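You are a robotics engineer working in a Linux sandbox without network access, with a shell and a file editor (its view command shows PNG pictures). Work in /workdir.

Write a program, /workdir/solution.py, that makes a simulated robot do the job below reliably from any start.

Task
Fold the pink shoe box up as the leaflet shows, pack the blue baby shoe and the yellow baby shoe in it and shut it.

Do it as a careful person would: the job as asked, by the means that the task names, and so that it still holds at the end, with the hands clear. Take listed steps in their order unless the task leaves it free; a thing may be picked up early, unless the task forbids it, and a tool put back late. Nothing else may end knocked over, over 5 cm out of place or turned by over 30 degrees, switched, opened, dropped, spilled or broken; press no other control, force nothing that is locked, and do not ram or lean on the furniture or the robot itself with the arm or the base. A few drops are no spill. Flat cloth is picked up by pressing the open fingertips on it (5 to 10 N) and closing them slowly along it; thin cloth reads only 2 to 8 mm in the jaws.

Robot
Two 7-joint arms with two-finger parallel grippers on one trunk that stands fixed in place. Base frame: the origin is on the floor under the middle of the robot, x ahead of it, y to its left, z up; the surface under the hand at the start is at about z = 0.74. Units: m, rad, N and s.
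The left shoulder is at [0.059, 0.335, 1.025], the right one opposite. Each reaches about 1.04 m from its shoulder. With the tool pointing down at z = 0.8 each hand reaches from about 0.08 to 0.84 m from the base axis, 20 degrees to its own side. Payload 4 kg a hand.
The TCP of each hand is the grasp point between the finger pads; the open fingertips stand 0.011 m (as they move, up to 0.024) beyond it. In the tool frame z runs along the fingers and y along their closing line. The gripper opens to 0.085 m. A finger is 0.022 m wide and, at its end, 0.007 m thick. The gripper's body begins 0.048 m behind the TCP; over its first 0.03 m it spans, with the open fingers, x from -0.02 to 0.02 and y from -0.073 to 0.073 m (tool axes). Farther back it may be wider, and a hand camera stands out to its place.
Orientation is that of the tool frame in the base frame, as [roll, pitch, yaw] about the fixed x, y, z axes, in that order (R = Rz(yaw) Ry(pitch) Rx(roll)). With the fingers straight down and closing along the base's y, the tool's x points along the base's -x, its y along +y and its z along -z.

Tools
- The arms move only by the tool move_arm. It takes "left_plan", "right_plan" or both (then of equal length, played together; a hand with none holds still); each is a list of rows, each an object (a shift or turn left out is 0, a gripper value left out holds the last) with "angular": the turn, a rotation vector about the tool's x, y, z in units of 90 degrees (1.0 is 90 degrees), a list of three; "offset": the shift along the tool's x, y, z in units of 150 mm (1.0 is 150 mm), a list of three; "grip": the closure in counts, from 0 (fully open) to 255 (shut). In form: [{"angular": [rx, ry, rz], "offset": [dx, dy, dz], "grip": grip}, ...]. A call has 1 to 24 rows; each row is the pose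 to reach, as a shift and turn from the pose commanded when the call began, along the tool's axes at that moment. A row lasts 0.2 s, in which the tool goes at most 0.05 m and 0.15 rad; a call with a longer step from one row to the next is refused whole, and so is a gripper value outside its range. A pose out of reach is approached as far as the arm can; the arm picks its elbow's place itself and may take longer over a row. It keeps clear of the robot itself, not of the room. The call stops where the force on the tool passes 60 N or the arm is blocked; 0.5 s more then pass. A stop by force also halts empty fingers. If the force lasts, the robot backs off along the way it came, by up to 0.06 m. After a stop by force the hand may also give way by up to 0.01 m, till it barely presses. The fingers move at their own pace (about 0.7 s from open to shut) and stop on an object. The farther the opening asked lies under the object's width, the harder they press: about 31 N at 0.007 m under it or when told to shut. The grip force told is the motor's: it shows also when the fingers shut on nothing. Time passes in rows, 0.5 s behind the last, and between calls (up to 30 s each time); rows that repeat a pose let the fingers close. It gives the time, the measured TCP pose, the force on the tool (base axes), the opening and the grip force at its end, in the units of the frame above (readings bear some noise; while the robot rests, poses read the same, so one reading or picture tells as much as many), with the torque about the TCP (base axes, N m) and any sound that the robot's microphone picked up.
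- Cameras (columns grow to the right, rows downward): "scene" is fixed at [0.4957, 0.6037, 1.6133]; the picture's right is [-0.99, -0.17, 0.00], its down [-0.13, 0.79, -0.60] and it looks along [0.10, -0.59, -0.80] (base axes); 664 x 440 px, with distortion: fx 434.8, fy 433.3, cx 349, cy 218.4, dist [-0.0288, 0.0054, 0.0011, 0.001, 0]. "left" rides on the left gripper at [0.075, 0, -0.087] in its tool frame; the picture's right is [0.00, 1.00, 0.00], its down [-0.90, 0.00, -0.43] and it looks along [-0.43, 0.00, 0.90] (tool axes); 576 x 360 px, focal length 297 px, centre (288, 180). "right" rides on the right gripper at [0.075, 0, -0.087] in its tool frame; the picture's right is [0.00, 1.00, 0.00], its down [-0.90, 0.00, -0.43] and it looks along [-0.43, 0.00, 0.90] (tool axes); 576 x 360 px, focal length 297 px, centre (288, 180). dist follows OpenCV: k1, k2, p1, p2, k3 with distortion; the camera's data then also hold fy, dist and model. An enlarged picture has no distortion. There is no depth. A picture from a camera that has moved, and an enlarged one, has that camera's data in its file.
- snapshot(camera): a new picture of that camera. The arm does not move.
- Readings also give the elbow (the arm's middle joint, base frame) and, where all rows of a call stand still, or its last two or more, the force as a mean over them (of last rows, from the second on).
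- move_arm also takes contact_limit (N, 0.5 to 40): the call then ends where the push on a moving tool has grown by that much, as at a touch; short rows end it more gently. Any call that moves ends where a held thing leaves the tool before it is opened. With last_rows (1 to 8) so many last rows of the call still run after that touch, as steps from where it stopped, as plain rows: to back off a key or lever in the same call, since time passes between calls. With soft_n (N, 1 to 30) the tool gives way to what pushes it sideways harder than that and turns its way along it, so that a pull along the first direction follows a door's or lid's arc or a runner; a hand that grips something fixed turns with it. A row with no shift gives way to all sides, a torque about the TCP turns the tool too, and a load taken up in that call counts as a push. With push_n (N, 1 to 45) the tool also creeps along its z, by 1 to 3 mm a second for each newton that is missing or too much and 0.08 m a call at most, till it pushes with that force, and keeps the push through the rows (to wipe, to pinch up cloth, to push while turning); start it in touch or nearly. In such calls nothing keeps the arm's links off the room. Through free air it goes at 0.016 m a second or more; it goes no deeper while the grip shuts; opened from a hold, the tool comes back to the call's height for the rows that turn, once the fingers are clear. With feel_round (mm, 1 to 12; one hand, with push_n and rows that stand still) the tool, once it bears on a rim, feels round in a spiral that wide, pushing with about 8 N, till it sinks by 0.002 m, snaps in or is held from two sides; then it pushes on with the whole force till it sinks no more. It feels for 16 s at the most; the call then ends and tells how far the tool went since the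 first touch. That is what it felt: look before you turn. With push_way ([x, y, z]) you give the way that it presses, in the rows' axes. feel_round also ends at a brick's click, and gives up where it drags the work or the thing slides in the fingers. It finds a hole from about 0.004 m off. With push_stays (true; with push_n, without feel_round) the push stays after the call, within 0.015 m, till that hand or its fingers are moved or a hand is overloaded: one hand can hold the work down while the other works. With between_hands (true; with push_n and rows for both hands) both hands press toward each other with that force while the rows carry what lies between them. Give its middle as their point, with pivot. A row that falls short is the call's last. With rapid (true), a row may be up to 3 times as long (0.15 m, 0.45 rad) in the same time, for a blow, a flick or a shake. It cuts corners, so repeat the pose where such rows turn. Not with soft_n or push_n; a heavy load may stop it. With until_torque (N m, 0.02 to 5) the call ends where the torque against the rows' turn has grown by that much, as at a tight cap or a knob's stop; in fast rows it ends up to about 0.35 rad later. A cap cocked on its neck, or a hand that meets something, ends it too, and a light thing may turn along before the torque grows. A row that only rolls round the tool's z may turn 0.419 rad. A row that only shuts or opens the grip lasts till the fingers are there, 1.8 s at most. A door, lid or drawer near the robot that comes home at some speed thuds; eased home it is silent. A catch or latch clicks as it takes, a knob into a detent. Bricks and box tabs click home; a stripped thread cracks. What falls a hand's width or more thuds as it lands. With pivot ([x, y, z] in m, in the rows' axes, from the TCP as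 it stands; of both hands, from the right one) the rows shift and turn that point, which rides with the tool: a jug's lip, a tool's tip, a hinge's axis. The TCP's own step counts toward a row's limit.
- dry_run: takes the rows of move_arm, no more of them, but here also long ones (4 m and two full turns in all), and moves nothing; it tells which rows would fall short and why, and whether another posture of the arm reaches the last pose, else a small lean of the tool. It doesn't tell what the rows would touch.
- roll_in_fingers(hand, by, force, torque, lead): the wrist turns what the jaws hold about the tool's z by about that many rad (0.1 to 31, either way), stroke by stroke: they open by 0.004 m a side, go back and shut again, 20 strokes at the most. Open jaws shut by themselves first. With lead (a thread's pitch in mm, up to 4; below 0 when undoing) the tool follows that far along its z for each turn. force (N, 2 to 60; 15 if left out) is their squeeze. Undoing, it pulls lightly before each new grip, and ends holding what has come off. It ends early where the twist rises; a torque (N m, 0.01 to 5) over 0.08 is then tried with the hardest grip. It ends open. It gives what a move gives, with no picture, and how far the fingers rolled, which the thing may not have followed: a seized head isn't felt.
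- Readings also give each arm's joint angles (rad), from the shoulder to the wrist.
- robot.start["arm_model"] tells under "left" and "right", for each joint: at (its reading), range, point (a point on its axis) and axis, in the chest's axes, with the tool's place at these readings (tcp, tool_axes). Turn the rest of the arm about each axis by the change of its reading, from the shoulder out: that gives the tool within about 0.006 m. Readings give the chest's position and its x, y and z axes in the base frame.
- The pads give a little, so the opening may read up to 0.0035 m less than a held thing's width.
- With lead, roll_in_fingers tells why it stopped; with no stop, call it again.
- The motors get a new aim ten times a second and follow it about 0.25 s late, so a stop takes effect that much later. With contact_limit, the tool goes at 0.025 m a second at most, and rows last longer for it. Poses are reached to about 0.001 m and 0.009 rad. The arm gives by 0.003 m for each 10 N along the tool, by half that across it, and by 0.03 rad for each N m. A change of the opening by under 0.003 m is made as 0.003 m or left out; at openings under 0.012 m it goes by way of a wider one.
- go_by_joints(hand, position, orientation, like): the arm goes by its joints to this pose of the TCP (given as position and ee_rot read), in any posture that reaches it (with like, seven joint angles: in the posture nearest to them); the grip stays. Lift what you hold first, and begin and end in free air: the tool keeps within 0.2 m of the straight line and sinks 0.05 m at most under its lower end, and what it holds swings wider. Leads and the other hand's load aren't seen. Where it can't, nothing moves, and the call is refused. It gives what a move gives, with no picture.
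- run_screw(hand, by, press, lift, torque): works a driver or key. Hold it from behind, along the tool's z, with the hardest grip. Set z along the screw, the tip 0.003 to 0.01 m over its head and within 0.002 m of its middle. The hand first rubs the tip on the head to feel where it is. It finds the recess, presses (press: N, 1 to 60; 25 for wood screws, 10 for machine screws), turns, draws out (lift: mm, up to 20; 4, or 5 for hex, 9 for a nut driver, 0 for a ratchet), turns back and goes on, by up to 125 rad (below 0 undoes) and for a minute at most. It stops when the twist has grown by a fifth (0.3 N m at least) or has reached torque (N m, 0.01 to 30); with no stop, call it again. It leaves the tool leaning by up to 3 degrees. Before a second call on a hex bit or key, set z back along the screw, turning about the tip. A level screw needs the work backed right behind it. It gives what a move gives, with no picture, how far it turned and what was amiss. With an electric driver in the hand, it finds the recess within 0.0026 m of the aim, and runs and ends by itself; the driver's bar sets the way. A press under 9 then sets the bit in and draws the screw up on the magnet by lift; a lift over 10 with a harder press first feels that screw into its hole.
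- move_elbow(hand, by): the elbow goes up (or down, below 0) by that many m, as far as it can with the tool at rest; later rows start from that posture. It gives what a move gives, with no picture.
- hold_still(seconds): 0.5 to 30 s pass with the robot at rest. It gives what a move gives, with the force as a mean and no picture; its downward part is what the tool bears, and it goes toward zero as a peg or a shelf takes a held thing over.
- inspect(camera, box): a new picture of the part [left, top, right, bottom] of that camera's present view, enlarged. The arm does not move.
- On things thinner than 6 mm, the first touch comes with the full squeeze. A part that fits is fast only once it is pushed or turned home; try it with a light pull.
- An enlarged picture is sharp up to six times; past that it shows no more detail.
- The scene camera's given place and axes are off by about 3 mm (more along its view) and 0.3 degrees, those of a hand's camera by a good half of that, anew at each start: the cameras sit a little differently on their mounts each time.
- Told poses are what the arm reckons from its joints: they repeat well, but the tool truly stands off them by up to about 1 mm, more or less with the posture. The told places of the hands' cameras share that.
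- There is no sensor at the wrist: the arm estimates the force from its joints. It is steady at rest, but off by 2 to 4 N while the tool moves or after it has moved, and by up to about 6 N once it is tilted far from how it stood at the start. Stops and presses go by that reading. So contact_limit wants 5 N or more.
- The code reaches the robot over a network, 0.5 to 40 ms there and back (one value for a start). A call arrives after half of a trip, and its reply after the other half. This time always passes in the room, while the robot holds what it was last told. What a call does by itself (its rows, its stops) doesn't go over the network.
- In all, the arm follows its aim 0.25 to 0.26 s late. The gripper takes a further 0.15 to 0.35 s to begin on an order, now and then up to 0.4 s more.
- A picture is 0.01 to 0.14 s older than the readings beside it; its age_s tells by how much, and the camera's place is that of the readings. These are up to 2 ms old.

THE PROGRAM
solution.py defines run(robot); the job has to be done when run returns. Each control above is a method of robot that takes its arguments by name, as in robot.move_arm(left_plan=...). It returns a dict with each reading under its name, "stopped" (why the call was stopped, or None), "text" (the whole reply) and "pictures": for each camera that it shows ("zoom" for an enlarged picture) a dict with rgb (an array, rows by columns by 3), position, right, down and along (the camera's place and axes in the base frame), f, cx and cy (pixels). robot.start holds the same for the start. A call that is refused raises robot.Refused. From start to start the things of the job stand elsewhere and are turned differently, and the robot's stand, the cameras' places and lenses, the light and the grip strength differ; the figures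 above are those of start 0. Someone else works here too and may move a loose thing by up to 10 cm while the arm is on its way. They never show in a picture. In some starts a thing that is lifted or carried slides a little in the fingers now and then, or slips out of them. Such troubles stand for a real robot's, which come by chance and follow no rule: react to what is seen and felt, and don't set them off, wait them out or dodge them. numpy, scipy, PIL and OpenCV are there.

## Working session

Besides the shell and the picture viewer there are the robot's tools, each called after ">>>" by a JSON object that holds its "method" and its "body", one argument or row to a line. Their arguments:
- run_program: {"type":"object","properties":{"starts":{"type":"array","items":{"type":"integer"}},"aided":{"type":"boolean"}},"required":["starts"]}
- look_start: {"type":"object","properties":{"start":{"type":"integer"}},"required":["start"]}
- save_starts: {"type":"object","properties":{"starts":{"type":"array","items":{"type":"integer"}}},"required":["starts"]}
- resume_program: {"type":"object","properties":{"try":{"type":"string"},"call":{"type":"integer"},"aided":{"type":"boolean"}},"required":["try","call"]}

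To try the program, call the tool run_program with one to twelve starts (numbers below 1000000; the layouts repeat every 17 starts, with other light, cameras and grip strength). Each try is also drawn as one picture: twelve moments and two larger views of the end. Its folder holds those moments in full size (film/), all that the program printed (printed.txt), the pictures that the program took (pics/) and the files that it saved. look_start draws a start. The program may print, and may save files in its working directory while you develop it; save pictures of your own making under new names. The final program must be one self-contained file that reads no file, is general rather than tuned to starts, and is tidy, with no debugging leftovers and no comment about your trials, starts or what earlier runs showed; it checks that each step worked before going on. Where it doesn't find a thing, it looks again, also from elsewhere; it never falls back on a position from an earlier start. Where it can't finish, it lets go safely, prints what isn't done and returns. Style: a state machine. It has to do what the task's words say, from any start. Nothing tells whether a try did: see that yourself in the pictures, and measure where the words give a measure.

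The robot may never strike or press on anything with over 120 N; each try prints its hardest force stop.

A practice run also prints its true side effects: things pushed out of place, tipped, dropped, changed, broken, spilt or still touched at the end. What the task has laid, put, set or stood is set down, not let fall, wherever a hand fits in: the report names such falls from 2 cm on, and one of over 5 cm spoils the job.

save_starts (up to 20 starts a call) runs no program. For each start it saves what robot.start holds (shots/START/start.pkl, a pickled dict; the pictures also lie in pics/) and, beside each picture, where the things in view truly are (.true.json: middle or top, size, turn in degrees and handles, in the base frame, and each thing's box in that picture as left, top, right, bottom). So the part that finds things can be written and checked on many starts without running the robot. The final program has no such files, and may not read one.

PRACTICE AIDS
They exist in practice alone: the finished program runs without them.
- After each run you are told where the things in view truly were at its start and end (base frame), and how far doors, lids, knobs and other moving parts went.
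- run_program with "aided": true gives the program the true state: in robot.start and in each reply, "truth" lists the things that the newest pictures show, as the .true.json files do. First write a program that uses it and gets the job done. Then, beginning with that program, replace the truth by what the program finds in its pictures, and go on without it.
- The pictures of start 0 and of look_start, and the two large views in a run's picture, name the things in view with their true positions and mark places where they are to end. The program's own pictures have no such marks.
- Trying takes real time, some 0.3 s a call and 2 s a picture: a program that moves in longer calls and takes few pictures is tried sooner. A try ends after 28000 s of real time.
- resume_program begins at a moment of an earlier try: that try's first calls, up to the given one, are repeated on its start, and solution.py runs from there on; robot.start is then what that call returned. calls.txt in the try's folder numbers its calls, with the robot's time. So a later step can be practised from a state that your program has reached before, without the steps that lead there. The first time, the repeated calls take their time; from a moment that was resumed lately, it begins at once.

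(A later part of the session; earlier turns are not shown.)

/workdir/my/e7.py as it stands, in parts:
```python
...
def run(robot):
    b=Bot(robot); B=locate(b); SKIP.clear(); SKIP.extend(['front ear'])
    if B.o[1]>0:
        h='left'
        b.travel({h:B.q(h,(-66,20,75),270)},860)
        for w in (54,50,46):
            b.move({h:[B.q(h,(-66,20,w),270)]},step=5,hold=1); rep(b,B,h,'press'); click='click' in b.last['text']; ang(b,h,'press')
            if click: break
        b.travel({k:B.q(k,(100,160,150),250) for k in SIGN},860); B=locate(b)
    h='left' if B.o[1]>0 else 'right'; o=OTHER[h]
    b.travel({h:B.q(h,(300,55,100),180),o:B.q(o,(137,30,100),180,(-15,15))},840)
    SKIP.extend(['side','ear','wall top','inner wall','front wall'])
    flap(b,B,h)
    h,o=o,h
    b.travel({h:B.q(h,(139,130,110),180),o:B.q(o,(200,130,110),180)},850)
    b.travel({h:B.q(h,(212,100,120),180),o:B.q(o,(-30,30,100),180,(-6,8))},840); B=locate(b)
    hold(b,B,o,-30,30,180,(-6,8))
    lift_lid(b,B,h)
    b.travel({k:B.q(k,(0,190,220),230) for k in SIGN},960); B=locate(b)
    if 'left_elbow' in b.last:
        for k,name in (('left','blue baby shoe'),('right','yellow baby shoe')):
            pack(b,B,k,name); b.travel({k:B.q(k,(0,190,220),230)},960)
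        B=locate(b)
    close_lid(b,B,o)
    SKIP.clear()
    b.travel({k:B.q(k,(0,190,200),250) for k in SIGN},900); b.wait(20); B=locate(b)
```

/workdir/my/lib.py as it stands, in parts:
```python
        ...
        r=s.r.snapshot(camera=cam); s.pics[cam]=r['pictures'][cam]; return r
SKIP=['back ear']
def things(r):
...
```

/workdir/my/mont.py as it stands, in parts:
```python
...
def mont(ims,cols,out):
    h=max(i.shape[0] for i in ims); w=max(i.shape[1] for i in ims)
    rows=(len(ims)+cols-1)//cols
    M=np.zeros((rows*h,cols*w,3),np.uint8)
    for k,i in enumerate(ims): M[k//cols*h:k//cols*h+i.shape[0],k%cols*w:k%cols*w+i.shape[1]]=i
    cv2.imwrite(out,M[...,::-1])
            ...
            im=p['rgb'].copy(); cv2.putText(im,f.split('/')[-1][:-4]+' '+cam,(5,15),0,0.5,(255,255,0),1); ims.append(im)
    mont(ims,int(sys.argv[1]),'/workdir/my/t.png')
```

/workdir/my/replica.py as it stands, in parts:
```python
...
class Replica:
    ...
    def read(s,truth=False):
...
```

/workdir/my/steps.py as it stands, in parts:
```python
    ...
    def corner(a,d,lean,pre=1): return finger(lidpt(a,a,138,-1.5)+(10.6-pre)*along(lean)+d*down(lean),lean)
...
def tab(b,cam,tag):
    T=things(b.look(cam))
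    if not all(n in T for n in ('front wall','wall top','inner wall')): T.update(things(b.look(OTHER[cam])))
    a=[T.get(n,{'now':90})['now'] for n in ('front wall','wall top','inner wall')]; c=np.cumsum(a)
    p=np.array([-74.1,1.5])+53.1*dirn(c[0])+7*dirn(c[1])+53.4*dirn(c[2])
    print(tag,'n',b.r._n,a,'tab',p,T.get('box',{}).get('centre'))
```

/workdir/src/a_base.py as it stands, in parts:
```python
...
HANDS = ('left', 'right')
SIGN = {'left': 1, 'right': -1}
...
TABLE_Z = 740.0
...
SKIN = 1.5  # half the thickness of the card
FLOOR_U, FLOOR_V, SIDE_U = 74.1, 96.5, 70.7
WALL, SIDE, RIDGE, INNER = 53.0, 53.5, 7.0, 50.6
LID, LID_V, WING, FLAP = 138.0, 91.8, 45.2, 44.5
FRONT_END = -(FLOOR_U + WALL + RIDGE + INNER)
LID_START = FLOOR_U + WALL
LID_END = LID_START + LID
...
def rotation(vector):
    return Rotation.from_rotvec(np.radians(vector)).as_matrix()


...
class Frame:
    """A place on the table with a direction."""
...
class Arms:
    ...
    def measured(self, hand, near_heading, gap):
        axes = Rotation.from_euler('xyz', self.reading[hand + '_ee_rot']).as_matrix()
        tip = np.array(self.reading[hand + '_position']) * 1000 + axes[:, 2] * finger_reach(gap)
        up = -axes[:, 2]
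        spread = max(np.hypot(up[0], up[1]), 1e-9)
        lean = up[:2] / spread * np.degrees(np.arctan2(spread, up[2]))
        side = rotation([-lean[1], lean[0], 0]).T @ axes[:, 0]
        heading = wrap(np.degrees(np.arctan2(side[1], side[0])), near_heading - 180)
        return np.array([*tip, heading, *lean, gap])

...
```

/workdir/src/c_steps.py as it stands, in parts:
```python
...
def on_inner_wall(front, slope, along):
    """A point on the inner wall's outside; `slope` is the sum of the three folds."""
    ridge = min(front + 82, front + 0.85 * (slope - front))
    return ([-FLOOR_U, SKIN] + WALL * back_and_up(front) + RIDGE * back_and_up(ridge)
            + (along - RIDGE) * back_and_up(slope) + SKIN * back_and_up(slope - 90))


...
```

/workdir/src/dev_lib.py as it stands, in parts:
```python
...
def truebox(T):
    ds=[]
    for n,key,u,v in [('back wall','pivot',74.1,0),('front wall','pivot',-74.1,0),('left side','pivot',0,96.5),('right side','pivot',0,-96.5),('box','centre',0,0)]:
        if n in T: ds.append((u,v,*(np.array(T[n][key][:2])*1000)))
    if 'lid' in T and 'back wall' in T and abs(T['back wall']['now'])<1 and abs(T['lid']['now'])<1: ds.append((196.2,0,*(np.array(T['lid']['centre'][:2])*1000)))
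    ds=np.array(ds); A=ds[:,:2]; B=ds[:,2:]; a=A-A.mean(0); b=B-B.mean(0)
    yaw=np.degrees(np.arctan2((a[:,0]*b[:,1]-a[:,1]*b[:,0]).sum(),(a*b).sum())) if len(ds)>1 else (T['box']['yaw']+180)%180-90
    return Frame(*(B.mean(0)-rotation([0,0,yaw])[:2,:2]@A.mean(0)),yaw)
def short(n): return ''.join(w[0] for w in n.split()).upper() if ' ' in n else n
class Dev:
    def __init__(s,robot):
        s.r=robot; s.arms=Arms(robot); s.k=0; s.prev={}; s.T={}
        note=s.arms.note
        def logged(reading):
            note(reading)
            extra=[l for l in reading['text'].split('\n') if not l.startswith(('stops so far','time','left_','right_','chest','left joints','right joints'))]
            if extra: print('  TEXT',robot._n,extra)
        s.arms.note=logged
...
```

```bash
cd /workdir/src; cat > b_vision.py <<'E'


# ------------------------------------------------------------ the box's shape

def flip(outline, u=1, v=1):
    return [(u * a, v * b) for a, b in outline]


def symmetric(half):
    return half + flip(half, v=-1)[::-1]


class Panel:
    """A piece of the blank. It folds up about the crease through its first corner."""

    def __init__(self, parent, outward, outline):
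        self.parent = parent
        self.axis = np.cross([*outward, 0], [0, 0, 1])
        self.hinge = np.array([*outline[0], SKIN])
        self.outline = np.float32(outline)
        if cv2.contourArea(self.outline, True) < 0:
            self.outline = self.outline[::-1].copy()
        self.next = np.roll(self.outline, -1, 0)


def make_panels():
    ridge_end = -LID_START - RIDGE
    tab = [(FRONT_END, 71), (-187.5, 69), (-187.5, 38), (FRONT_END, 36)]
    ear = [(SIDE_U, 99.3), (130.7, 99.3), (130.7, 137.5), (111, 147.8), (SIDE_U, 147.8)]
    side = [(SIDE_U, FLOOR_V), (SIDE_U, FLOOR_V + SIDE), (-SIDE_U, FLOOR_V + SIDE), (-SIDE_U, FLOOR_V)]
    wing = [(134, LID_V), (136, 101), (142, 110), (152, 119), (167, 128), (183, 137), (242, 137), (259, LID_V)]
    panels = {
        'floor': Panel(None, (1, 0), symmetric([(FLOOR_U, FLOOR_V), (-FLOOR_U, FLOOR_V)])),
        'front': Panel('floor', (-1, 0), symmetric([(-FLOOR_U, 97.8), (-LID_START, 97.8)])),
        'ridge': Panel('front', (-1, 0), symmetric([(-LID_START, 94), (ridge_end, 94)])),
        'inner': Panel('ridge', (-1, 0), symmetric([(ridge_end, 94), (FRONT_END, 91)] + tab)),
        'back': Panel('floor', (1, 0), symmetric([(FLOOR_U, 97.2), (LID_START, 97.2)])),
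        'lid': Panel('back', (1, 0), symmetric([(LID_START, LID_V), (LID_END, LID_V)])),
        'flap': Panel('lid', (1, 0), symmetric([(LID_END, 88), (LID_END + FLAP, 82)]))}
    for hand, v in SIGN.items():
        panels[hand + ' side'] = Panel('floor', (0, v), flip(side, v=v))
        panels[hand + ' front ear'] = Panel(hand + ' side', (-1, 0), flip(ear, -1, v))
        panels[hand + ' back ear'] = Panel(hand + ' side', (1, 0), flip(ear, 1, v))
        panels[hand + ' wing'] = Panel('lid', (0, v), flip(wing, v=v))
    return panels


def make_faces():
    """Each panel's two faces and its edges, and whether they are pink: cut edges are not."""
    def level(points, w):
        return [(*point, w) for point in points]

    faces = []
    for name, panel in PANELS.items():
        faces += [(name, level(panel.outline, 2 * SKIN), 1), (name, level(panel.outline[::-1], 0), 1)]
        for a, b in zip(panel.outline, panel.next):
            creased = any(cv2.pointPolygonTest(other.outline, ((a + b) / 2).tolist(), True) > -0.1
                          for other in PANELS.values() if other is not panel)
            faces.append((name, level([a, b], 0) + level([b, a], 2 * SKIN), int(creased)))
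    for v in SIGN.values():
        slot = [(-68.7, 53.5 * v - 18.5), (-65, 53.5 * v - 18.5), (-65, 53.5 * v + 18.5), (-68.7, 53.5 * v + 18.5)]
        faces.append(('floor', level(slot, 2 * SKIN + 0.01), 0))
    return faces


PANELS = make_panels()
FACES = make_faces()
CORNERS = np.vstack([corners for _, corners, _ in FACES])
FACE_ENDS = np.cumsum([len(corners) for _, corners, _ in FACES])
CORNER_PANEL = np.array([list(PANELS).index(name) for name, corners, _ in FACES for _ in corners])
FACE_CORNERS = np.split(np.arange(len(CORNERS)), FACE_ENDS[:-1])
MARKS = [(a, b, share) for face, (_, corners, _) in zip(FACE_CORNERS, FACES) if np.ptp(CORNERS[face, 2]) == 0
         for a, b in zip(face, np.roll(face, -1))
         for length in [np.linalg.norm(CORNERS[a] - CORNERS[b])]
         for share in np.arange(2.5, length - 2, 4) / length]
MARK_FROM, MARK_TO, MARK_SHARE = map(np.array, zip(*MARKS))


class Box:
    """Where the box stands and how far each crease is folded."""

    def __init__(self, frame, folds=()):
        self.frame = frame
        self.folds = dict(folds)

    def folded(self, folds):
        return Box(self.frame, {**self.folds, **folds})

    def corners(self):
        placed = {None: (self.frame.axes, self.frame.origin)}
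        for name, panel in PANELS.items():
            axes, origin = placed[panel.parent]
            if name in self.folds:
                turn = rotation(panel.axis * self.folds[name])
                axes, origin = axes @ turn, origin + axes @ (panel.hinge - turn @ panel.hinge)
            placed[name] = axes, origin
        axes, origins = (np.array(part)[CORNER_PANEL] for part in zip(*(placed[name] for name in PANELS)))
        return np.einsum('nij,nj->ni', axes, CORNERS) + origins


# --------------------------------------------------------------------- seeing

def sample(image, pixels, outside=0):
    x, y = np.float32(pixels).reshape(-1, pixels.shape[-2], 2).transpose(2, 0, 1)
    return cv2.remap(image, x, y, cv2.INTER_LINEAR, borderValue=outside).reshape(pixels.shape[:-1])


def opened(mask, size):
    return cv2.morphologyEx(np.uint8(mask), cv2.MORPH_OPEN, np.ones((size, size))) > 0


class View:
    """A picture with its camera. `mount` is the camera's shift and turn off its told place."""

    def __init__(self, camera, picture, mount):
        self.camera, self.mount = camera, mount
        self.place = np.array(picture['position']) * 1000
        self.axes = np.array([picture['right'], picture['down'], picture['along']])
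        self.focus = np.array([picture['f'], picture.get('fy', picture['f'])])
        self.centre = np.array([picture['cx'], picture['cy']]) - 0.5
        rgb = np.float32(picture['rgb'])
        if 'dist' in picture:
            lens = np.array([[self.focus[0], 0, self.centre[0]], [0, self.focus[1], self.centre[1]], [0, 0, 1]])
            rgb = cv2.undistort(rgb, lens, np.array(picture['dist']))
        self.rgb = cv2.GaussianBlur(rgb, (0, 0), 0.7)
        red, green, blue = self.rgb.transpose(2, 0, 1)
        tint = (red + blue - 2 * green) / (red + green + blue + 15)
        card = tint[(tint > 0.07) & (red > 80)]
        tint -= np.median(card) - 0.13 if card.size > 3000 else 0
        self.pink = np.float32(np.clip(tint / 0.12, 0, 1) * np.clip((red - green) / 12, 0, 1))
        self.table = tint < -0.05
        hidden = opened((self.pink < 0.5) & ~self.table, 7)
        self.evidence = np.float32(np.where(hidden, 0, 2 * self.pink - 1))

    def project(self, points, mount=None):
        mount = self.mount if mount is None else mount
        local = (points - self.place) @ self.axes.T @ rotation(mount[3:]).T + mount[:3]
        return local[..., :2] / np.maximum(local[..., 2:], 10) * self.focus + self.centre

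    def on_level(self, pixels, height):
        """Where the pixels' rays meet the level `height` over the table."""
        axes = rotation(self.mount[3:]) @ self.axes
        place = self.place - self.mount[:3] @ axes
        rays = np.column_stack([(pixels - self.centre) / self.focus, np.ones(len(pixels))]) @ axes
        return place + rays * (TABLE_Z + height - place[2]) / np.minimum(rays[:, 2:], -1e-3)

    def draw(self, corners):
        """How pink each pixel would be with the box's corners at these places."""
        rows, columns = self.pink.shape
        image = np.zeros((2 * rows, 2 * columns), np.uint8)
        pixels = np.float32(2 * self.project(corners) + 0.5)
        for index in np.argsort([corners[face, 2].mean() for face in FACE_CORNERS]):
            outline = pixels[FACE_CORNERS[index]]
            if cv2.contourArea(outline, True) < 0:
                cv2.fillPoly(image, [np.int32(outline * 8)], 255 * FACES[index][2], shift=3)
        return np.float32(cv2.resize(image, (columns, rows), interpolation=cv2.INTER_AREA)) / 255

    def marks(self, corners, mount=None):
        """Points along the panels' outlines, as pixels."""
        return self.project(corners[MARK_FROM] + MARK_SHARE[:, None] * (corners[MARK_TO] - corners[MARK_FROM]), mount)

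    def match_edges(self, corners, reach):
        """Finds the pink's border beside each mark at which the drawn box has one.

        Returns those marks, their outward directions, and the border's distances.
        """
        pixels, drawn, ends = self.marks(corners), self.draw(corners), self.project(corners)
        outward = (ends[MARK_TO] - ends[MARK_FROM])[:, ::-1] * [-1, 1]
        outward /= np.linalg.norm(outward, axis=1, keepdims=True) + 1e-9
        outward[sample(drawn, pixels + outward) > sample(drawn, pixels - outward)] *= -1
        inside, outside = (sample(drawn, pixels + np.multiply.outer(steps, outward), np.nan)
                           for steps in ([-2.5, -1.2], [1.2, 2]))
        chosen = np.flatnonzero((inside.min(0) > 0.7) & (outside.max(0) < 0.3))
        if not chosen.size:
            return chosen, np.zeros((0, 2)), np.zeros(0)
        steps = np.arange(-reach, reach + 0.1, 0.5)
        profile = sample(self.pink, pixels[chosen] + np.multiply.outer(steps, outward[chosen]), np.nan) - 0.5
        crossing = (profile[:-1] >= 0) & (profile[1:] < 0)
        places = np.where(crossing, steps[:-1, None] + 0.5 * profile[:-1] / (profile[:-1] - profile[1:] + 1e-9), 99)
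        nearest = places[np.abs(places).argmin(0), np.arange(chosen.size)]
        found = nearest < 99
        return chosen[found], outward[chosen[found]], nearest[found]

    def misfit(self, box):
        """The share of the box's picture that is plainly not where it should be."""
        drawn = self.draw(box.corners()) > 0.5
        wrong = opened(drawn & self.table | ~drawn & (self.pink > 0.5), 6)
        return wrong.sum() / max(drawn.sum(), 10000)


def fit_box(views, box, calibrate=False):
    """Fits the box's place and folds to the edges in the views; if asked, the cameras' mounts too."""
    names, cameras = list(box.folds), sorted({view.camera for view in views}) if calibrate else []
    mounts = {view.camera: view.mount for view in views}
    values = np.concatenate([[*box.frame.origin[:2], box.frame.yaw, *box.folds.values()],
                             *(mounts[camera] for camera in cameras)])
    spread = np.array([5] * 3 + [1] * len(names) + [0.5, 0.5, 0.5, 0.05, 0.05, 0.05] * len(cameras))
    first = np.concatenate([values[:3 + len(names)], np.zeros(6 * len(cameras))])

    def unpack(values):
        return (Box(Frame(*values[:3]), zip(names, values[3:])),
                {**mounts, **dict(zip(cameras, values[3 + len(names):].reshape(-1, 6)))})

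    def offsets(values, matches):
        trial, trial_mounts = unpack(values)
        corners = trial.corners()
        return np.concatenate([(view.marks(corners, trial_mounts[view.camera])[chosen] * outward).sum(1)
                               for view, (chosen, outward, _) in zip(views, matches)])

    for reach in (14, 10, 7, 5, 3, 3, 3):
        matches = [view.match_edges(box.corners(), reach) for view in views]
        misses = np.concatenate([distances for _, _, distances in matches])
        here = offsets(values, matches)
        slopes = np.array([offsets(values + 0.01 * unit, matches) - here for unit in np.eye(len(values))]) / 0.01
        weighted = slopes / (1 + (3 * misses / reach) ** 2)
        values = values + np.linalg.solve(weighted @ slopes.T + np.diag(spread ** -2.0),
                                          weighted @ misses + (first - values) / spread ** 2)
        box, fitted = unpack(values)
        for view in views:
            view.mount = fitted[view.camera]
    return box


def agreement(views, box):
    corners = box.corners()
    return sum((view.draw(corners) * view.evidence).sum() for view in views)


def find_fold(views, box, name, angles):
    """The box with that angle for one crease which looks most like the views."""
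    return max((box.folded({name: angle}) for angle in angles), key=lambda trial: agreement(views, trial))


def search_box(views, box):
    """Looks all over the table for the place where the box covers the most pink."""
    corners = Box(Frame(0, 0, 0), box.folds).corners()
    points = np.vstack([0.85 * corners[face] + 0.15 * corners[face].mean(0)
                        for face, (_, _, pink) in zip(FACE_CORNERS, FACES)
                        if pink and (CORNERS[face, 2] > 0).all()])
    maps = [cv2.GaussianBlur(np.where(view.table, -1, view.pink), (0, 0), 3) for view in views]
    best, size = np.array([480.0, 0, 0]), np.array([240, 300, 90])
    for count in (33, 7, 7):
        steps = np.linspace(-1, 1, count)
        places = np.array([(*(best[:2] + size[:2] * [x, y]), 0) for x in steps for y in steps])
        scores = np.array([sum(sample(image, view.project(points @ rotation([0, 0, yaw]).T + places[:, None])).sum(1)
                               for view, image in zip(views, maps)) for yaw in best[2] + size[2] * steps])
        turn, place = np.unravel_index(scores.argmax(), scores.shape)
        best = np.array([*places[place, :2], best[2] + size[2] * steps[turn]])
        size = 3 * size / (count - 1)
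    return Box(Frame(*best), box.folds)
E
cat > ../my/vt.py <<'E'
import sys,pickle,time,glob
exec(open('/workdir/src/a_base.py').read()); exec(open('/workdir/src/b_vision.py').read())
s=open('/workdir/src/dev_lib.py').read(); exec(s[:s.index('class Dev')])
sys.path.insert(0,'/workdir/my'); from mont import mont
NAMES={'front wall':'front','wall top':'ridge','inner wall':'inner','back wall':'back'}
def load(f): return pickle.load(open(glob.glob(f)[0],'rb'))
def views(d,mounts,cams=HANDS): return [View(c,p,mounts.get(c,np.zeros(6))) for c,p in d['pics'].items() if c in cams]
def tfolds(T,old={}):
    f=dict(old)
    for n,t in T.items():
        if 'now' in t and (abs(t['now'])>2 or NAMES.get(n,n) in f): f[NAMES.get(n,n)]=t['now']
    return f
def err(b,T):
    t=truebox(T); return np.array([*(b.frame.origin-t.origin)[:2],b.frame.yaw-t.yaw])
def overlay(v,box,z=2):
    im=cv2.resize(np.uint8(v.rgb),None,fx=z,fy=z,interpolation=cv2.INTER_CUBIC); c=box.corners()
    ch,o,d=v.match_edges(c,3); p=v.marks(c)[ch]
    for a,n,e in zip(p,o,d):
        q=(a+0.5)*z-0.5
        cv2.line(im,tuple(np.int32(q*8)),tuple(np.int32((q+n*e*z*6)*8)),(255,255,0) if e>0 else (0,255,255),1,cv2.LINE_AA,3)
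    return im
E
cat > ../my/vt1.py <<'E'
exec(open('/workdir/my/vt.py').read())
ims=[]
for run in ['037_start20','035_start25','035_start27','035_start29']:
    R=f'/workdir/runs/{run}/'
    d=load(R+'v01*'); V=views(d,{},HANDS+('scene',)); t=time.time()
    b=search_box(V,Box(Frame(0,0,0))); e0=err(b,d['truth']); t1=time.time()
    b=fit_box(V[:2],b); print(run,'search',e0,'fit',err(b,d['truth']),'t %.1f %.1f'%(t1-t,time.time()-t1),[round(v.misfit(b),3) for v in V])
    d=load(R+'v04*'); V=views(load(R+'v03*'),{})+views(d,{})
    b0=Box(truebox(d['truth'])); b=fit_box(V[2:],b0); print('  uncal',err(b,d['truth']))
    b=fit_box(V,b,True); print('  cal',err(b,d['truth']),np.round(V[0].mount,2).tolist(),np.round(V[1].mount,2).tolist())
    if run=='037_start20': ims=[overlay(v,b) for v in V]
mont(ims,2,'/workdir/my/t.png')
E
python3 ../my/vt1.py
```

```text
037_start20 search [ 6.6 -6.   0.2] fit [-0.  -2.3  0. ] t 0.7 0.0 [np.float64(0.0), np.float64(0.0), np.float64(0.25)]
  uncal [-2.7 -1.1 -0.1]
  cal [-1.3  0.3 -0.4] [-1.18, 1.47, -2.87, 0.03, 0.05, -0.18] [-0.5, -0.07, -1.19, 0.1, -0.18, -0.35]
035_start25 search [ 38.  -11.9  -1.6] fit [ 1.4 -0.6 -0. ] t 0.5 0.0 [np.float64(0.0), np.float64(0.002), np.float64(0.125)]
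  uncal [-0.3 -0.5 -0.4]
  cal [-0.9  1.  -0.2] [-1.04, 0.06, -1.67, 0.07, -0.06, 0.05] [-0.55, 1.21, 0.05, -0.15, -0.09, -0.09]
035_start27 search [ 1.1  2.7 -1.1] fit [-0.2  0.5 -0.1] t 0.5 0.0 [np.float64(0.031), np.float64(0.0), np.float64(0.069)]
  uncal [-1.2  0.1  0.3]
  cal [-0.1 -0.1  0.3] [0.18, 1.31, -0.92, -0.1, -0.01, 0.16] [0.41, -1.77, 0.04, 0.06, 0.03, 0.03]
035_start29 search [ 6.9 -1.8  0.9] fit [-0.3 -0.7  0. ] t 0.5 0.0 [np.float64(0.0), np.float64(0.0), np.float64(0.385)]
  uncal [-1.9 -1.2 -0. ]
  cal [-0.6 -1.1  0.2] [-0.33, -0.5, -1.38, 0.03, 0.06, 0.27] [0.78, -1.38, 0.71, 0.09, 0.01, 0.16]
```

View /workdir/my/t.png

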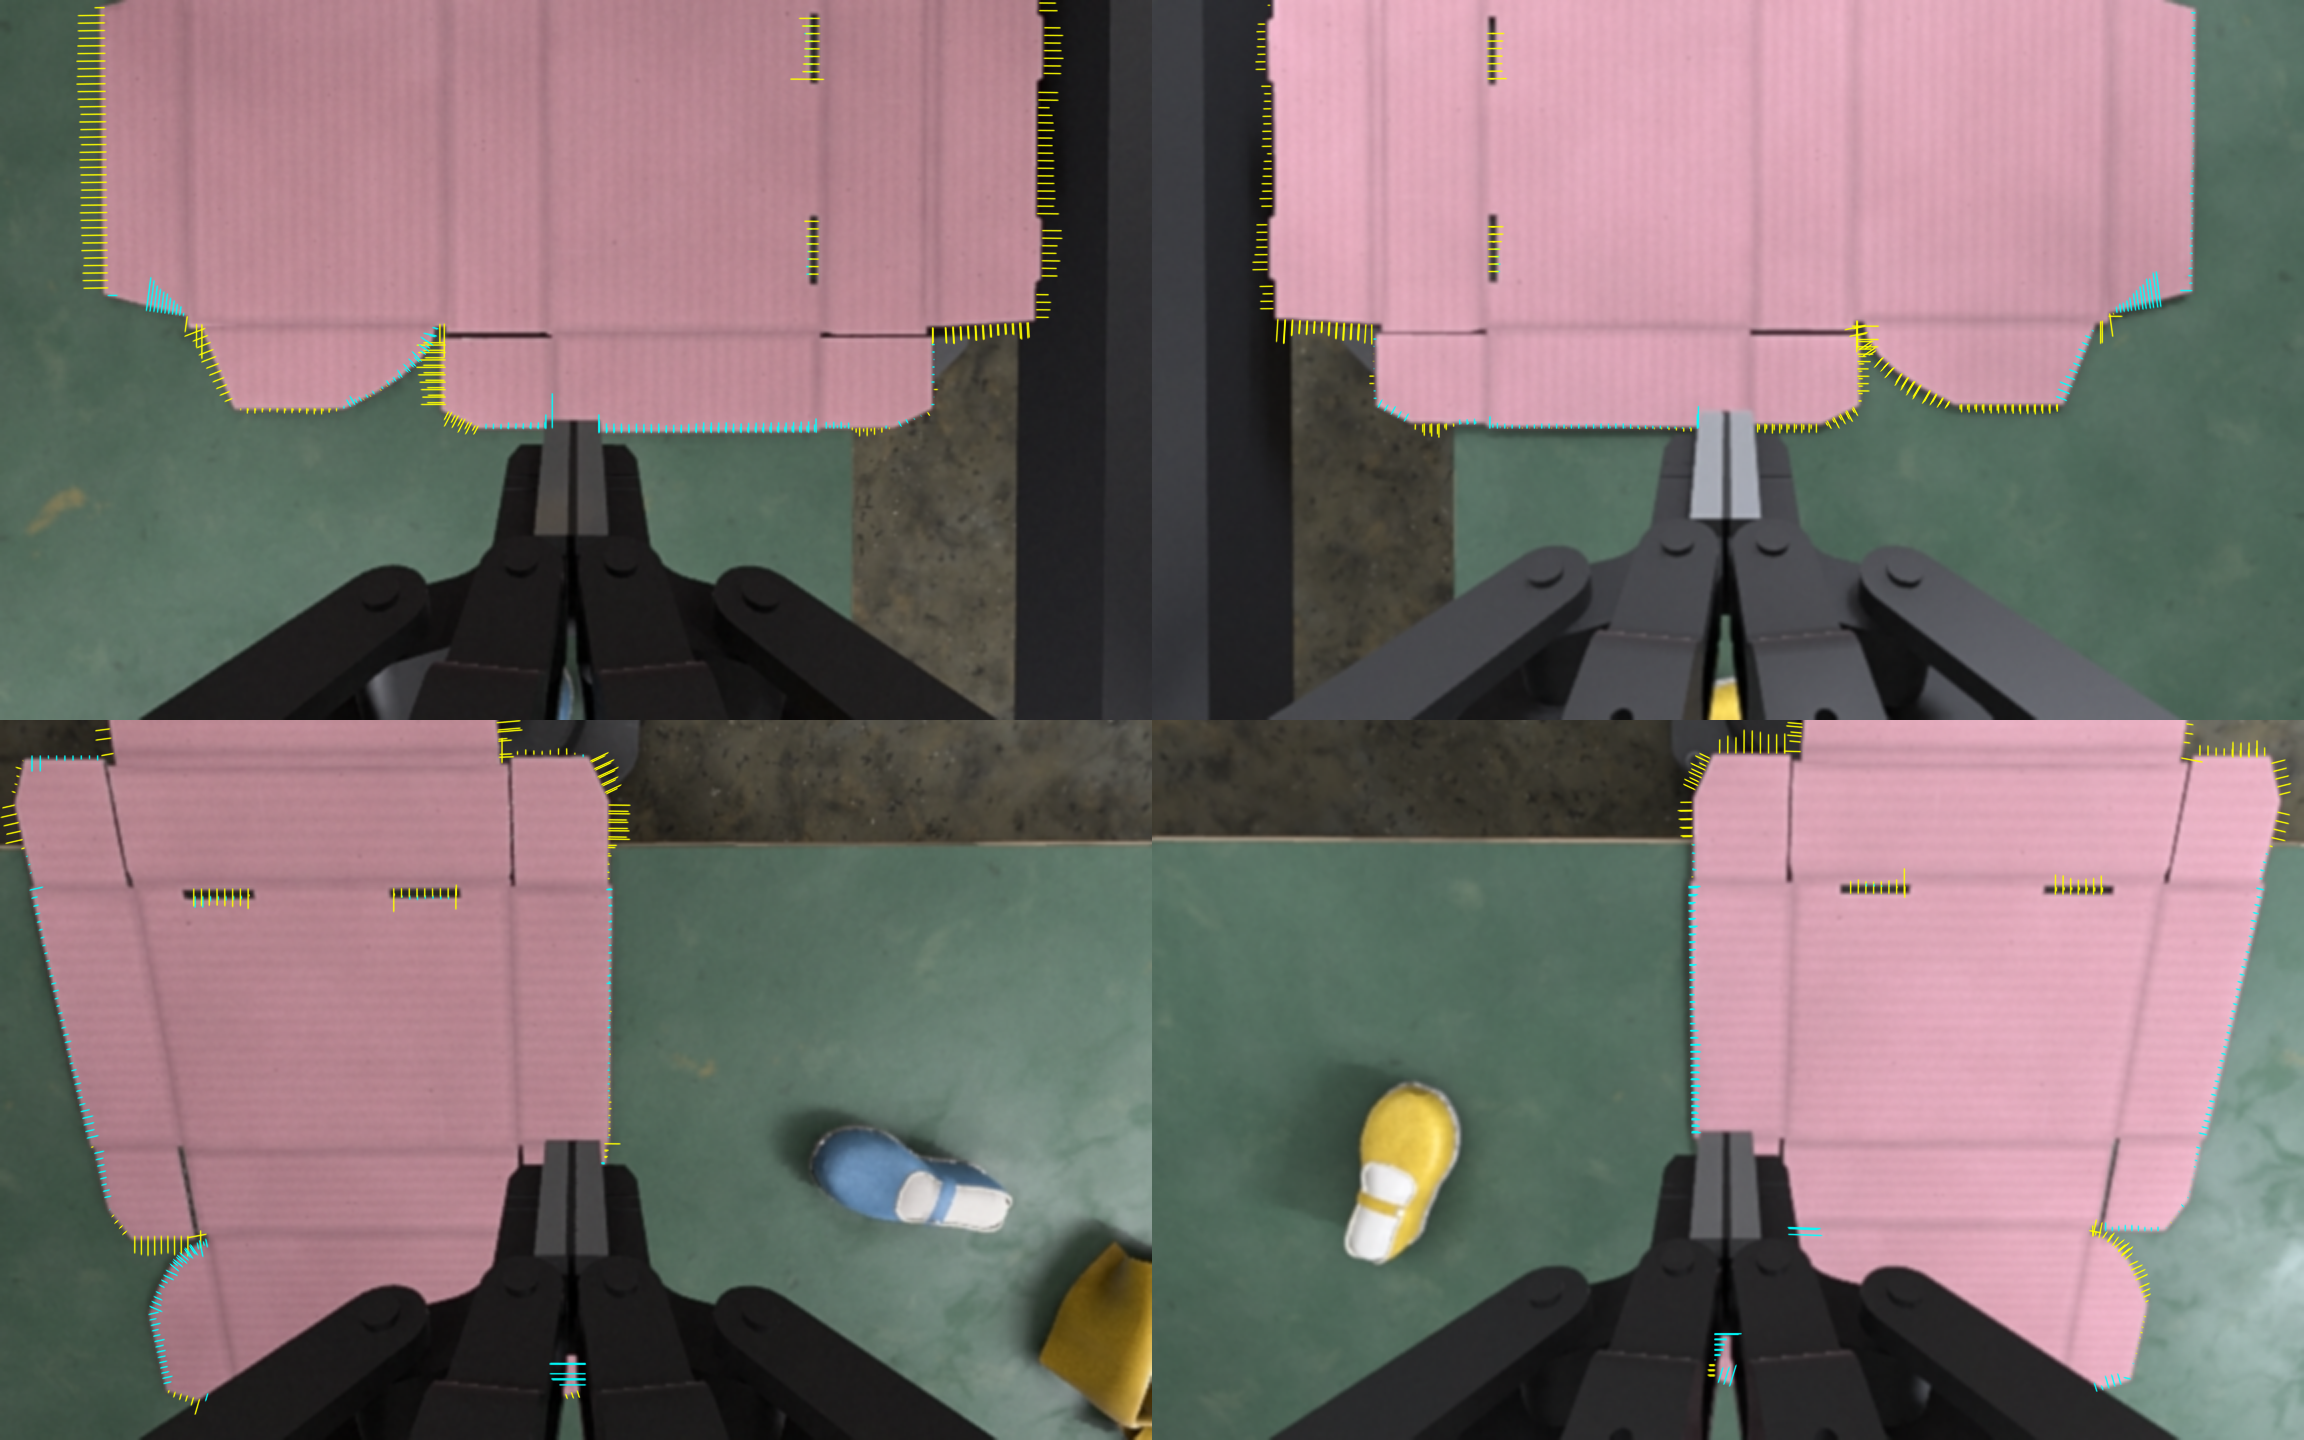

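```bash
cd /workdir/src; python3 - <<'E'
s=open('b_vision.py').read()
old=s[s.index("        steps = np.arange(-reach, reach + 0.1, 0.5)"):s.index("    def misfit")]
new='''        steps = np.arange(-reach - 2, reach + 2.1, 0.5)
        across = pixels[chosen] + np.multiply.outer(steps, outward[chosen])
        pink, purple = sample(self.pink, across, np.nan), sample(self.purple, across)
        fall = purple[2:-4] - purple[4:-2] + 0.5 * (purple[1:-5] - purple[5:-1])
        before, peak, after = fall[:-2], fall[1:-1], fall[2:]
        border = (peak > before) & (peak >= after) & (peak > 12) & (pink[:-8] > 0.6) & (pink[8:] < 0.5)
        places = np.where(border, steps[4:-4, None] + 0.25 * (after - before) / (2 * peak - before - after + 1e-6), 99)
        nearest = places[np.abs(places).argmin(0), np.arange(chosen.size)]
        found = nearest < 99
        return chosen[found], outward[chosen[found]], nearest[found]

'''
s=s.replace(old,new)
s=s.replace("        tint = (red + blue - 2 * green) / (red + green + blue + 15)\n","        self.purple = red + blue - 2 * green\n        tint = self.purple / (red + green + blue + 15)\n")
s=s.replace("(LID_END + FLAP, 82)","(LID_END + FLAP, 77)")
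open('b_vision.py','w').write(s)
E
python3 ../my/vt1.py
cat > ../my/vt2.py <<'E'
exec(open('/workdir/my/vt.py').read())
acc={}
for run in ['037_start20','035_start25','035_start27','035_start29']:
    R=f'/workdir/runs/{run}/'
    d=load(R+'v04*'); V=views(load(R+'v03*'),{})+views(d,{})
    b=fit_box(V,Box(truebox(d['truth'])),True)
    for v in V:
        c=b.corners(); ch,o,e=v.match_edges(c,3); p=v.marks(c)[ch]
        mm=np.linalg.norm(v.on_level(p+o,3)-v.on_level(p,3),axis=1)
        for k,x in zip(ch,e*mm):
            A,B=CORNERS[MARK_FROM[k]],CORNERS[MARK_TO[k]]
            key=tuple(sorted([(round(A[0]),round(abs(A[1]))),(round(B[0]),round(abs(B[1])))]))
            sh=MARK_SHARE[k] if key[0]==(round(A[0]),round(abs(A[1]))) else 1-MARK_SHARE[k]
            acc.setdefault(key,[]).append((sh,x))
for k,x in sorted(acc.items()):
    x=np.array(x)
    if len(x)>6: print(k,len(x),'med %.2f sd %.2f'%(np.median(x[:,1]),x[:,1].std()),np.polyval(np.polyfit(x[:,0],x[:,1],1),[0,1]) if np.ptp(x[:,0])>0.3 else '')
E
python3 ../my/vt2.py
```

```text
037_start20 search [ 6.6 -6.   0.2] fit [-0.5 -2.1 -0. ] t 0.7 0.0 [np.float64(0.0), np.float64(0.0), np.float64(0.25)]
  uncal [-2.3 -0.8 -0. ]
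  cal [-1.1  0.4 -0.5] [-0.71, 1.23, -2.47, -0.02, -0.02, -0.27] [-0.64, -0.42, -0.61, 0.07, -0.1, -0.34]
035_start25 search [ 38.  -11.9  -1.6] fit [ 1.3 -0.4 -0.1] t 0.5 0.0 [np.float64(0.0), np.float64(0.002), np.float64(0.126)]
  uncal [-0.2 -0.2 -0.4]
  cal [-0.8  1.2 -0.3] [-0.78, 0.47, -2.36, 0.09, -0.06, 0.11] [-0.57, 1.39, -0.6, -0.15, -0.11, -0.14]
035_start27 search [ 1.1  2.7 -1.1] fit [-0.2  0.6 -0. ] t 0.5 0.0 [np.float64(0.031), np.float64(0.0), np.float64(0.069)]
  uncal [-1.6  0.3  0.4]
  cal [-0.1  0.   0.2] [0.35, 1.67, -2.13, -0.09, 0.04, 0.24] [0.09, -1.64, -0.29, 0.07, 0.06, -0.01]
035_start29 search [ 6.9 -1.8 -0.5] fit [-0.8  0.1  0. ] t 0.5 0.0 [np.float64(0.0), np.float64(0.0), np.float64(0.386)]
  uncal [-1.6 -0.7 -0.3]
  cal [-0.3 -0.6  0.1] [-0.16, -0.45, -0.36, -0.03, -0.06, 0.3] [0.76, -1.69, 0.93, 0.11, 0.08, 0.18]
((-188, 38), (-188, 69)) 49 med 0.59 sd 0.30 [0.8 0.5]
((-185, 36), (-185, 36)) 75 med 0.13 sd 0.26 [0.2 0.1]
((-185, 71), (-185, 91)) 30 med 0.17 sd 0.25 [0.2 0.1]
((-185, 91), (-134, 94)) 198 med -0.03 sd 0.32 [ 0. -0.]
((-134, 94), (-127, 94)) 27 med -0.02 sd 0.43 
((-131, 99), (-131, 138)) 217 med -0.11 sd 0.67 [-0.3 -0.1]
((-131, 138), (-111, 148)) 123 med -0.15 sd 0.44 [-0.  -0.2]
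((-127, 98), (-127, 98)) 7 med 0.22 sd 0.73 
((-111, 148), (-71, 148)) 320 med 0.16 sd 0.35 [0.1 0.1]
((-71, 150), (71, 150)) 1269 med -0.22 sd 0.33 [-0.2 -0.3]
((-69, 35), (-69, 72)) 224 med -0.37 sd 0.53 [-0.3 -0.2]
((-65, 35), (-65, 72)) 228 med 0.03 sd 0.59 [ 0.  -0.2]
((71, 148), (111, 148)) 226 med 0.02 sd 0.43 [0.1 0. ]
((111, 148), (131, 138)) 116 med 0.49 sd 0.39 [0.3 0.6]
((127, 92), (265, 92)) 40 med 1.50 sd 0.48 [1.4 1.8]
((127, 97), (127, 97)) 14 med 1.13 sd 0.90 [1.5 1.3]
((131, 99), (131, 138)) 196 med 0.64 sd 0.79 [0.7 0.8]
((134, 92), (136, 101)) 56 med 0.55 sd 1.00 [ 0.8 -0.1]
((136, 101), (142, 110)) 64 med 0.47 sd 0.91 [0.2 0.5]
((142, 110), (152, 119)) 96 med 0.67 sd 0.79 [0.5 0.6]
((152, 119), (167, 128)) 109 med 0.92 sd 0.72 [0.6 1.1]
((167, 128), (183, 137)) 99 med 0.59 sd 0.61 [1.  0.1]
((183, 137), (242, 137)) 392 med 0.24 sd 1.00 [ 0.2 -0.2]
((242, 137), (259, 92)) 156 med -0.18 sd 0.84 [-0.3  0.1]
((265, 88), (310, 77)) 181 med -0.43 sd 0.39 [ 0.  -0.9]
((310, 77), (310, 77)) 304 med 0.54 sd 0.81 [0.6 0.7]
```

```bash
cd /workdir/src; python3 - <<'E'
s=open('b_vision.py').read()
s=s.replace("symmetric([(LID_START, LID_V), (LID_END, LID_V)])","symmetric([(LID_START, 93.2), (LID_END, 93.2)])")
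s=s.replace("(LID_END + FLAP, 77)","(LID_END + FLAP, 76.2)").replace("-187.5","-188")
open('b_vision.py','w').write(s)
E
cat > ../my/vt3.py <<'E'
exec(open('/workdir/my/vt.py').read())
R='/workdir/runs/037_start20/'; S='/workdir/runs/038_start20/'
d=load(R+'v04*'); V=views(load(R+'v03*'),{})+views(d,{})
b=fit_box(V,Box(truebox(d['truth'])),True); M={v.camera:v.mount for v in V}
ears=lambda h,a:{h+' front ear':a,h+' back ear':a}
seq=[(R+'v06*',{'left side':85,**ears('left',-12)},['left side']),(R+'v08*',{'right side':85,**ears('right',-12)},['right side']),
(R+'v10*',ears('left',84),list(ears('left',0))),(R+'v12*',ears('right',84),list(ears('right',0))),
(R+'v14*',{'front':90,'ridge':86,'inner':94,'left front ear':90,'right front ear':90,'left side':89,'right side':89},['front','inner']),
(R+'v16*',{'left wing':94},['left wing']),(R+'v18*',{'right wing':94},['right wing']),(R+'v20*',{'flap':51},['flap']),(R+'v22*',{'back':36,'lid':0},['back']),
(S+'v07*',{},[]),(S+'v10*',{},[]),(S+'v14*',{},[]),(S+'v17*',{'back':89,'lid':94,'flap':86},['lid'])]
ims=[]; TF={}
for f,exp,scan in seq:
    d=load(f); V=views(d,M); t=time.time(); b=b.folded(exp); sc={}
    b=fit_box(V,b)
    if max(v.misfit(b) for v in V)>0.02:
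        print('   search',[round(float(v.misfit(b)),3) for v in V]); b=fit_box(V,search_box(V,b))
    for n in scan:
        ang=np.arange(-20,140,4); a=np.array([agreement(V,b.folded({n:x})) for x in ang]); k=a.argmax()
        far=np.abs(ang-ang[k])>15; sc[n]=(int(ang[k]),int(a[k]-a[far].max()),int(ang[far][a[far].argmax()]))
    TF=tfolds(d['truth'],TF)
    print(f[-4:],err(b,d['truth']),sc,[round(float(v.misfit(b)),3) for v in V],'t %.1f'%(time.time()-t),' '.join(f"{short(n)}={a:.0f}/{TF.get(n,0):.0f}" for n,a in b.folds.items() if abs(a-TF.get(n,0))>1.5))
    if f[-4:-1] in('v12','v14','v22'): ims+=[overlay(v,b,1.5) for v in V]
mont(ims,2,'/workdir/my/t.png')
E
python3 ../my/vt3.py
```

```text
v06* [-1.5  0.8 -0.1] {'left side': (84, 4482, 68)} [0.0, 0.0] t 0.1 
v08* [-1.7  1.  -0.1] {'right side': (84, 4888, 68)} [0.0, 0.0] t 0.2 
v10* [-1.5  0.8 -0.2] {'left front ear': (84, 440, 100), 'left back ear': (84, 334, 68)} [0.0, 0.0] t 0.2 
v12* [-1.1  0.6 -0.4] {'right front ear': (84, 570, 100), 'right back ear': (84, 317, 68)} [0.0, 0.0] t 0.2 
v14* [-1.1  1.2 -0.2] {'front': (88, 1534, 72), 'inner': (92, 6, 76)} [0.0, 0.0] t 0.3 ridge=85/82 inner=93/98
v16* [-1.6  1.2 -0.2] {'left wing': (96, 765, 80)} [0.0, 0.0] t 0.2 ridge=85/82 inner=93/98
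v18* [-1.6  0.9 -0.3] {'right wing': (92, 959, 76)} [0.0, 0.0] t 0.2 ridge=85/82 inner=93/98
v20* [-1.2  1.  -0.2] {'flap': (44, 139, 28)} [0.0, 0.0] t 0.2 ridge=85/82 inner=93/98 flap=50/0
v22* [-1.4  1.  -0.3] {'back': (36, 5031, 20)} [0.0, 0.0] t 0.2 ridge=85/82 inner=93/98 back=36/0
v07* [-1.1  1.1 -0.1] {} [0.0, 0.0] t 0.1 ridge=85/82 inner=93/98
   search [0.042, 0.025]
v10* [-0.9  0.8 -0.2] {} [0.042, 0.025] t 0.6 ridge=84/82 inner=92/98
   search [0.247, 0.238]
v14* [-1.4  1.3 -0.4] {} [0.041, 0.021] t 0.6 ridge=83/81 inner=92/98
v17* [-1.   0.9 -0.1] {'lid': (92, 357, 116)} [0.0, 0.0] t 0.2 LS=92/90 LBE=84/90 RBE=87/90 inner=91/98 RW=92/89 lid=93/95
```

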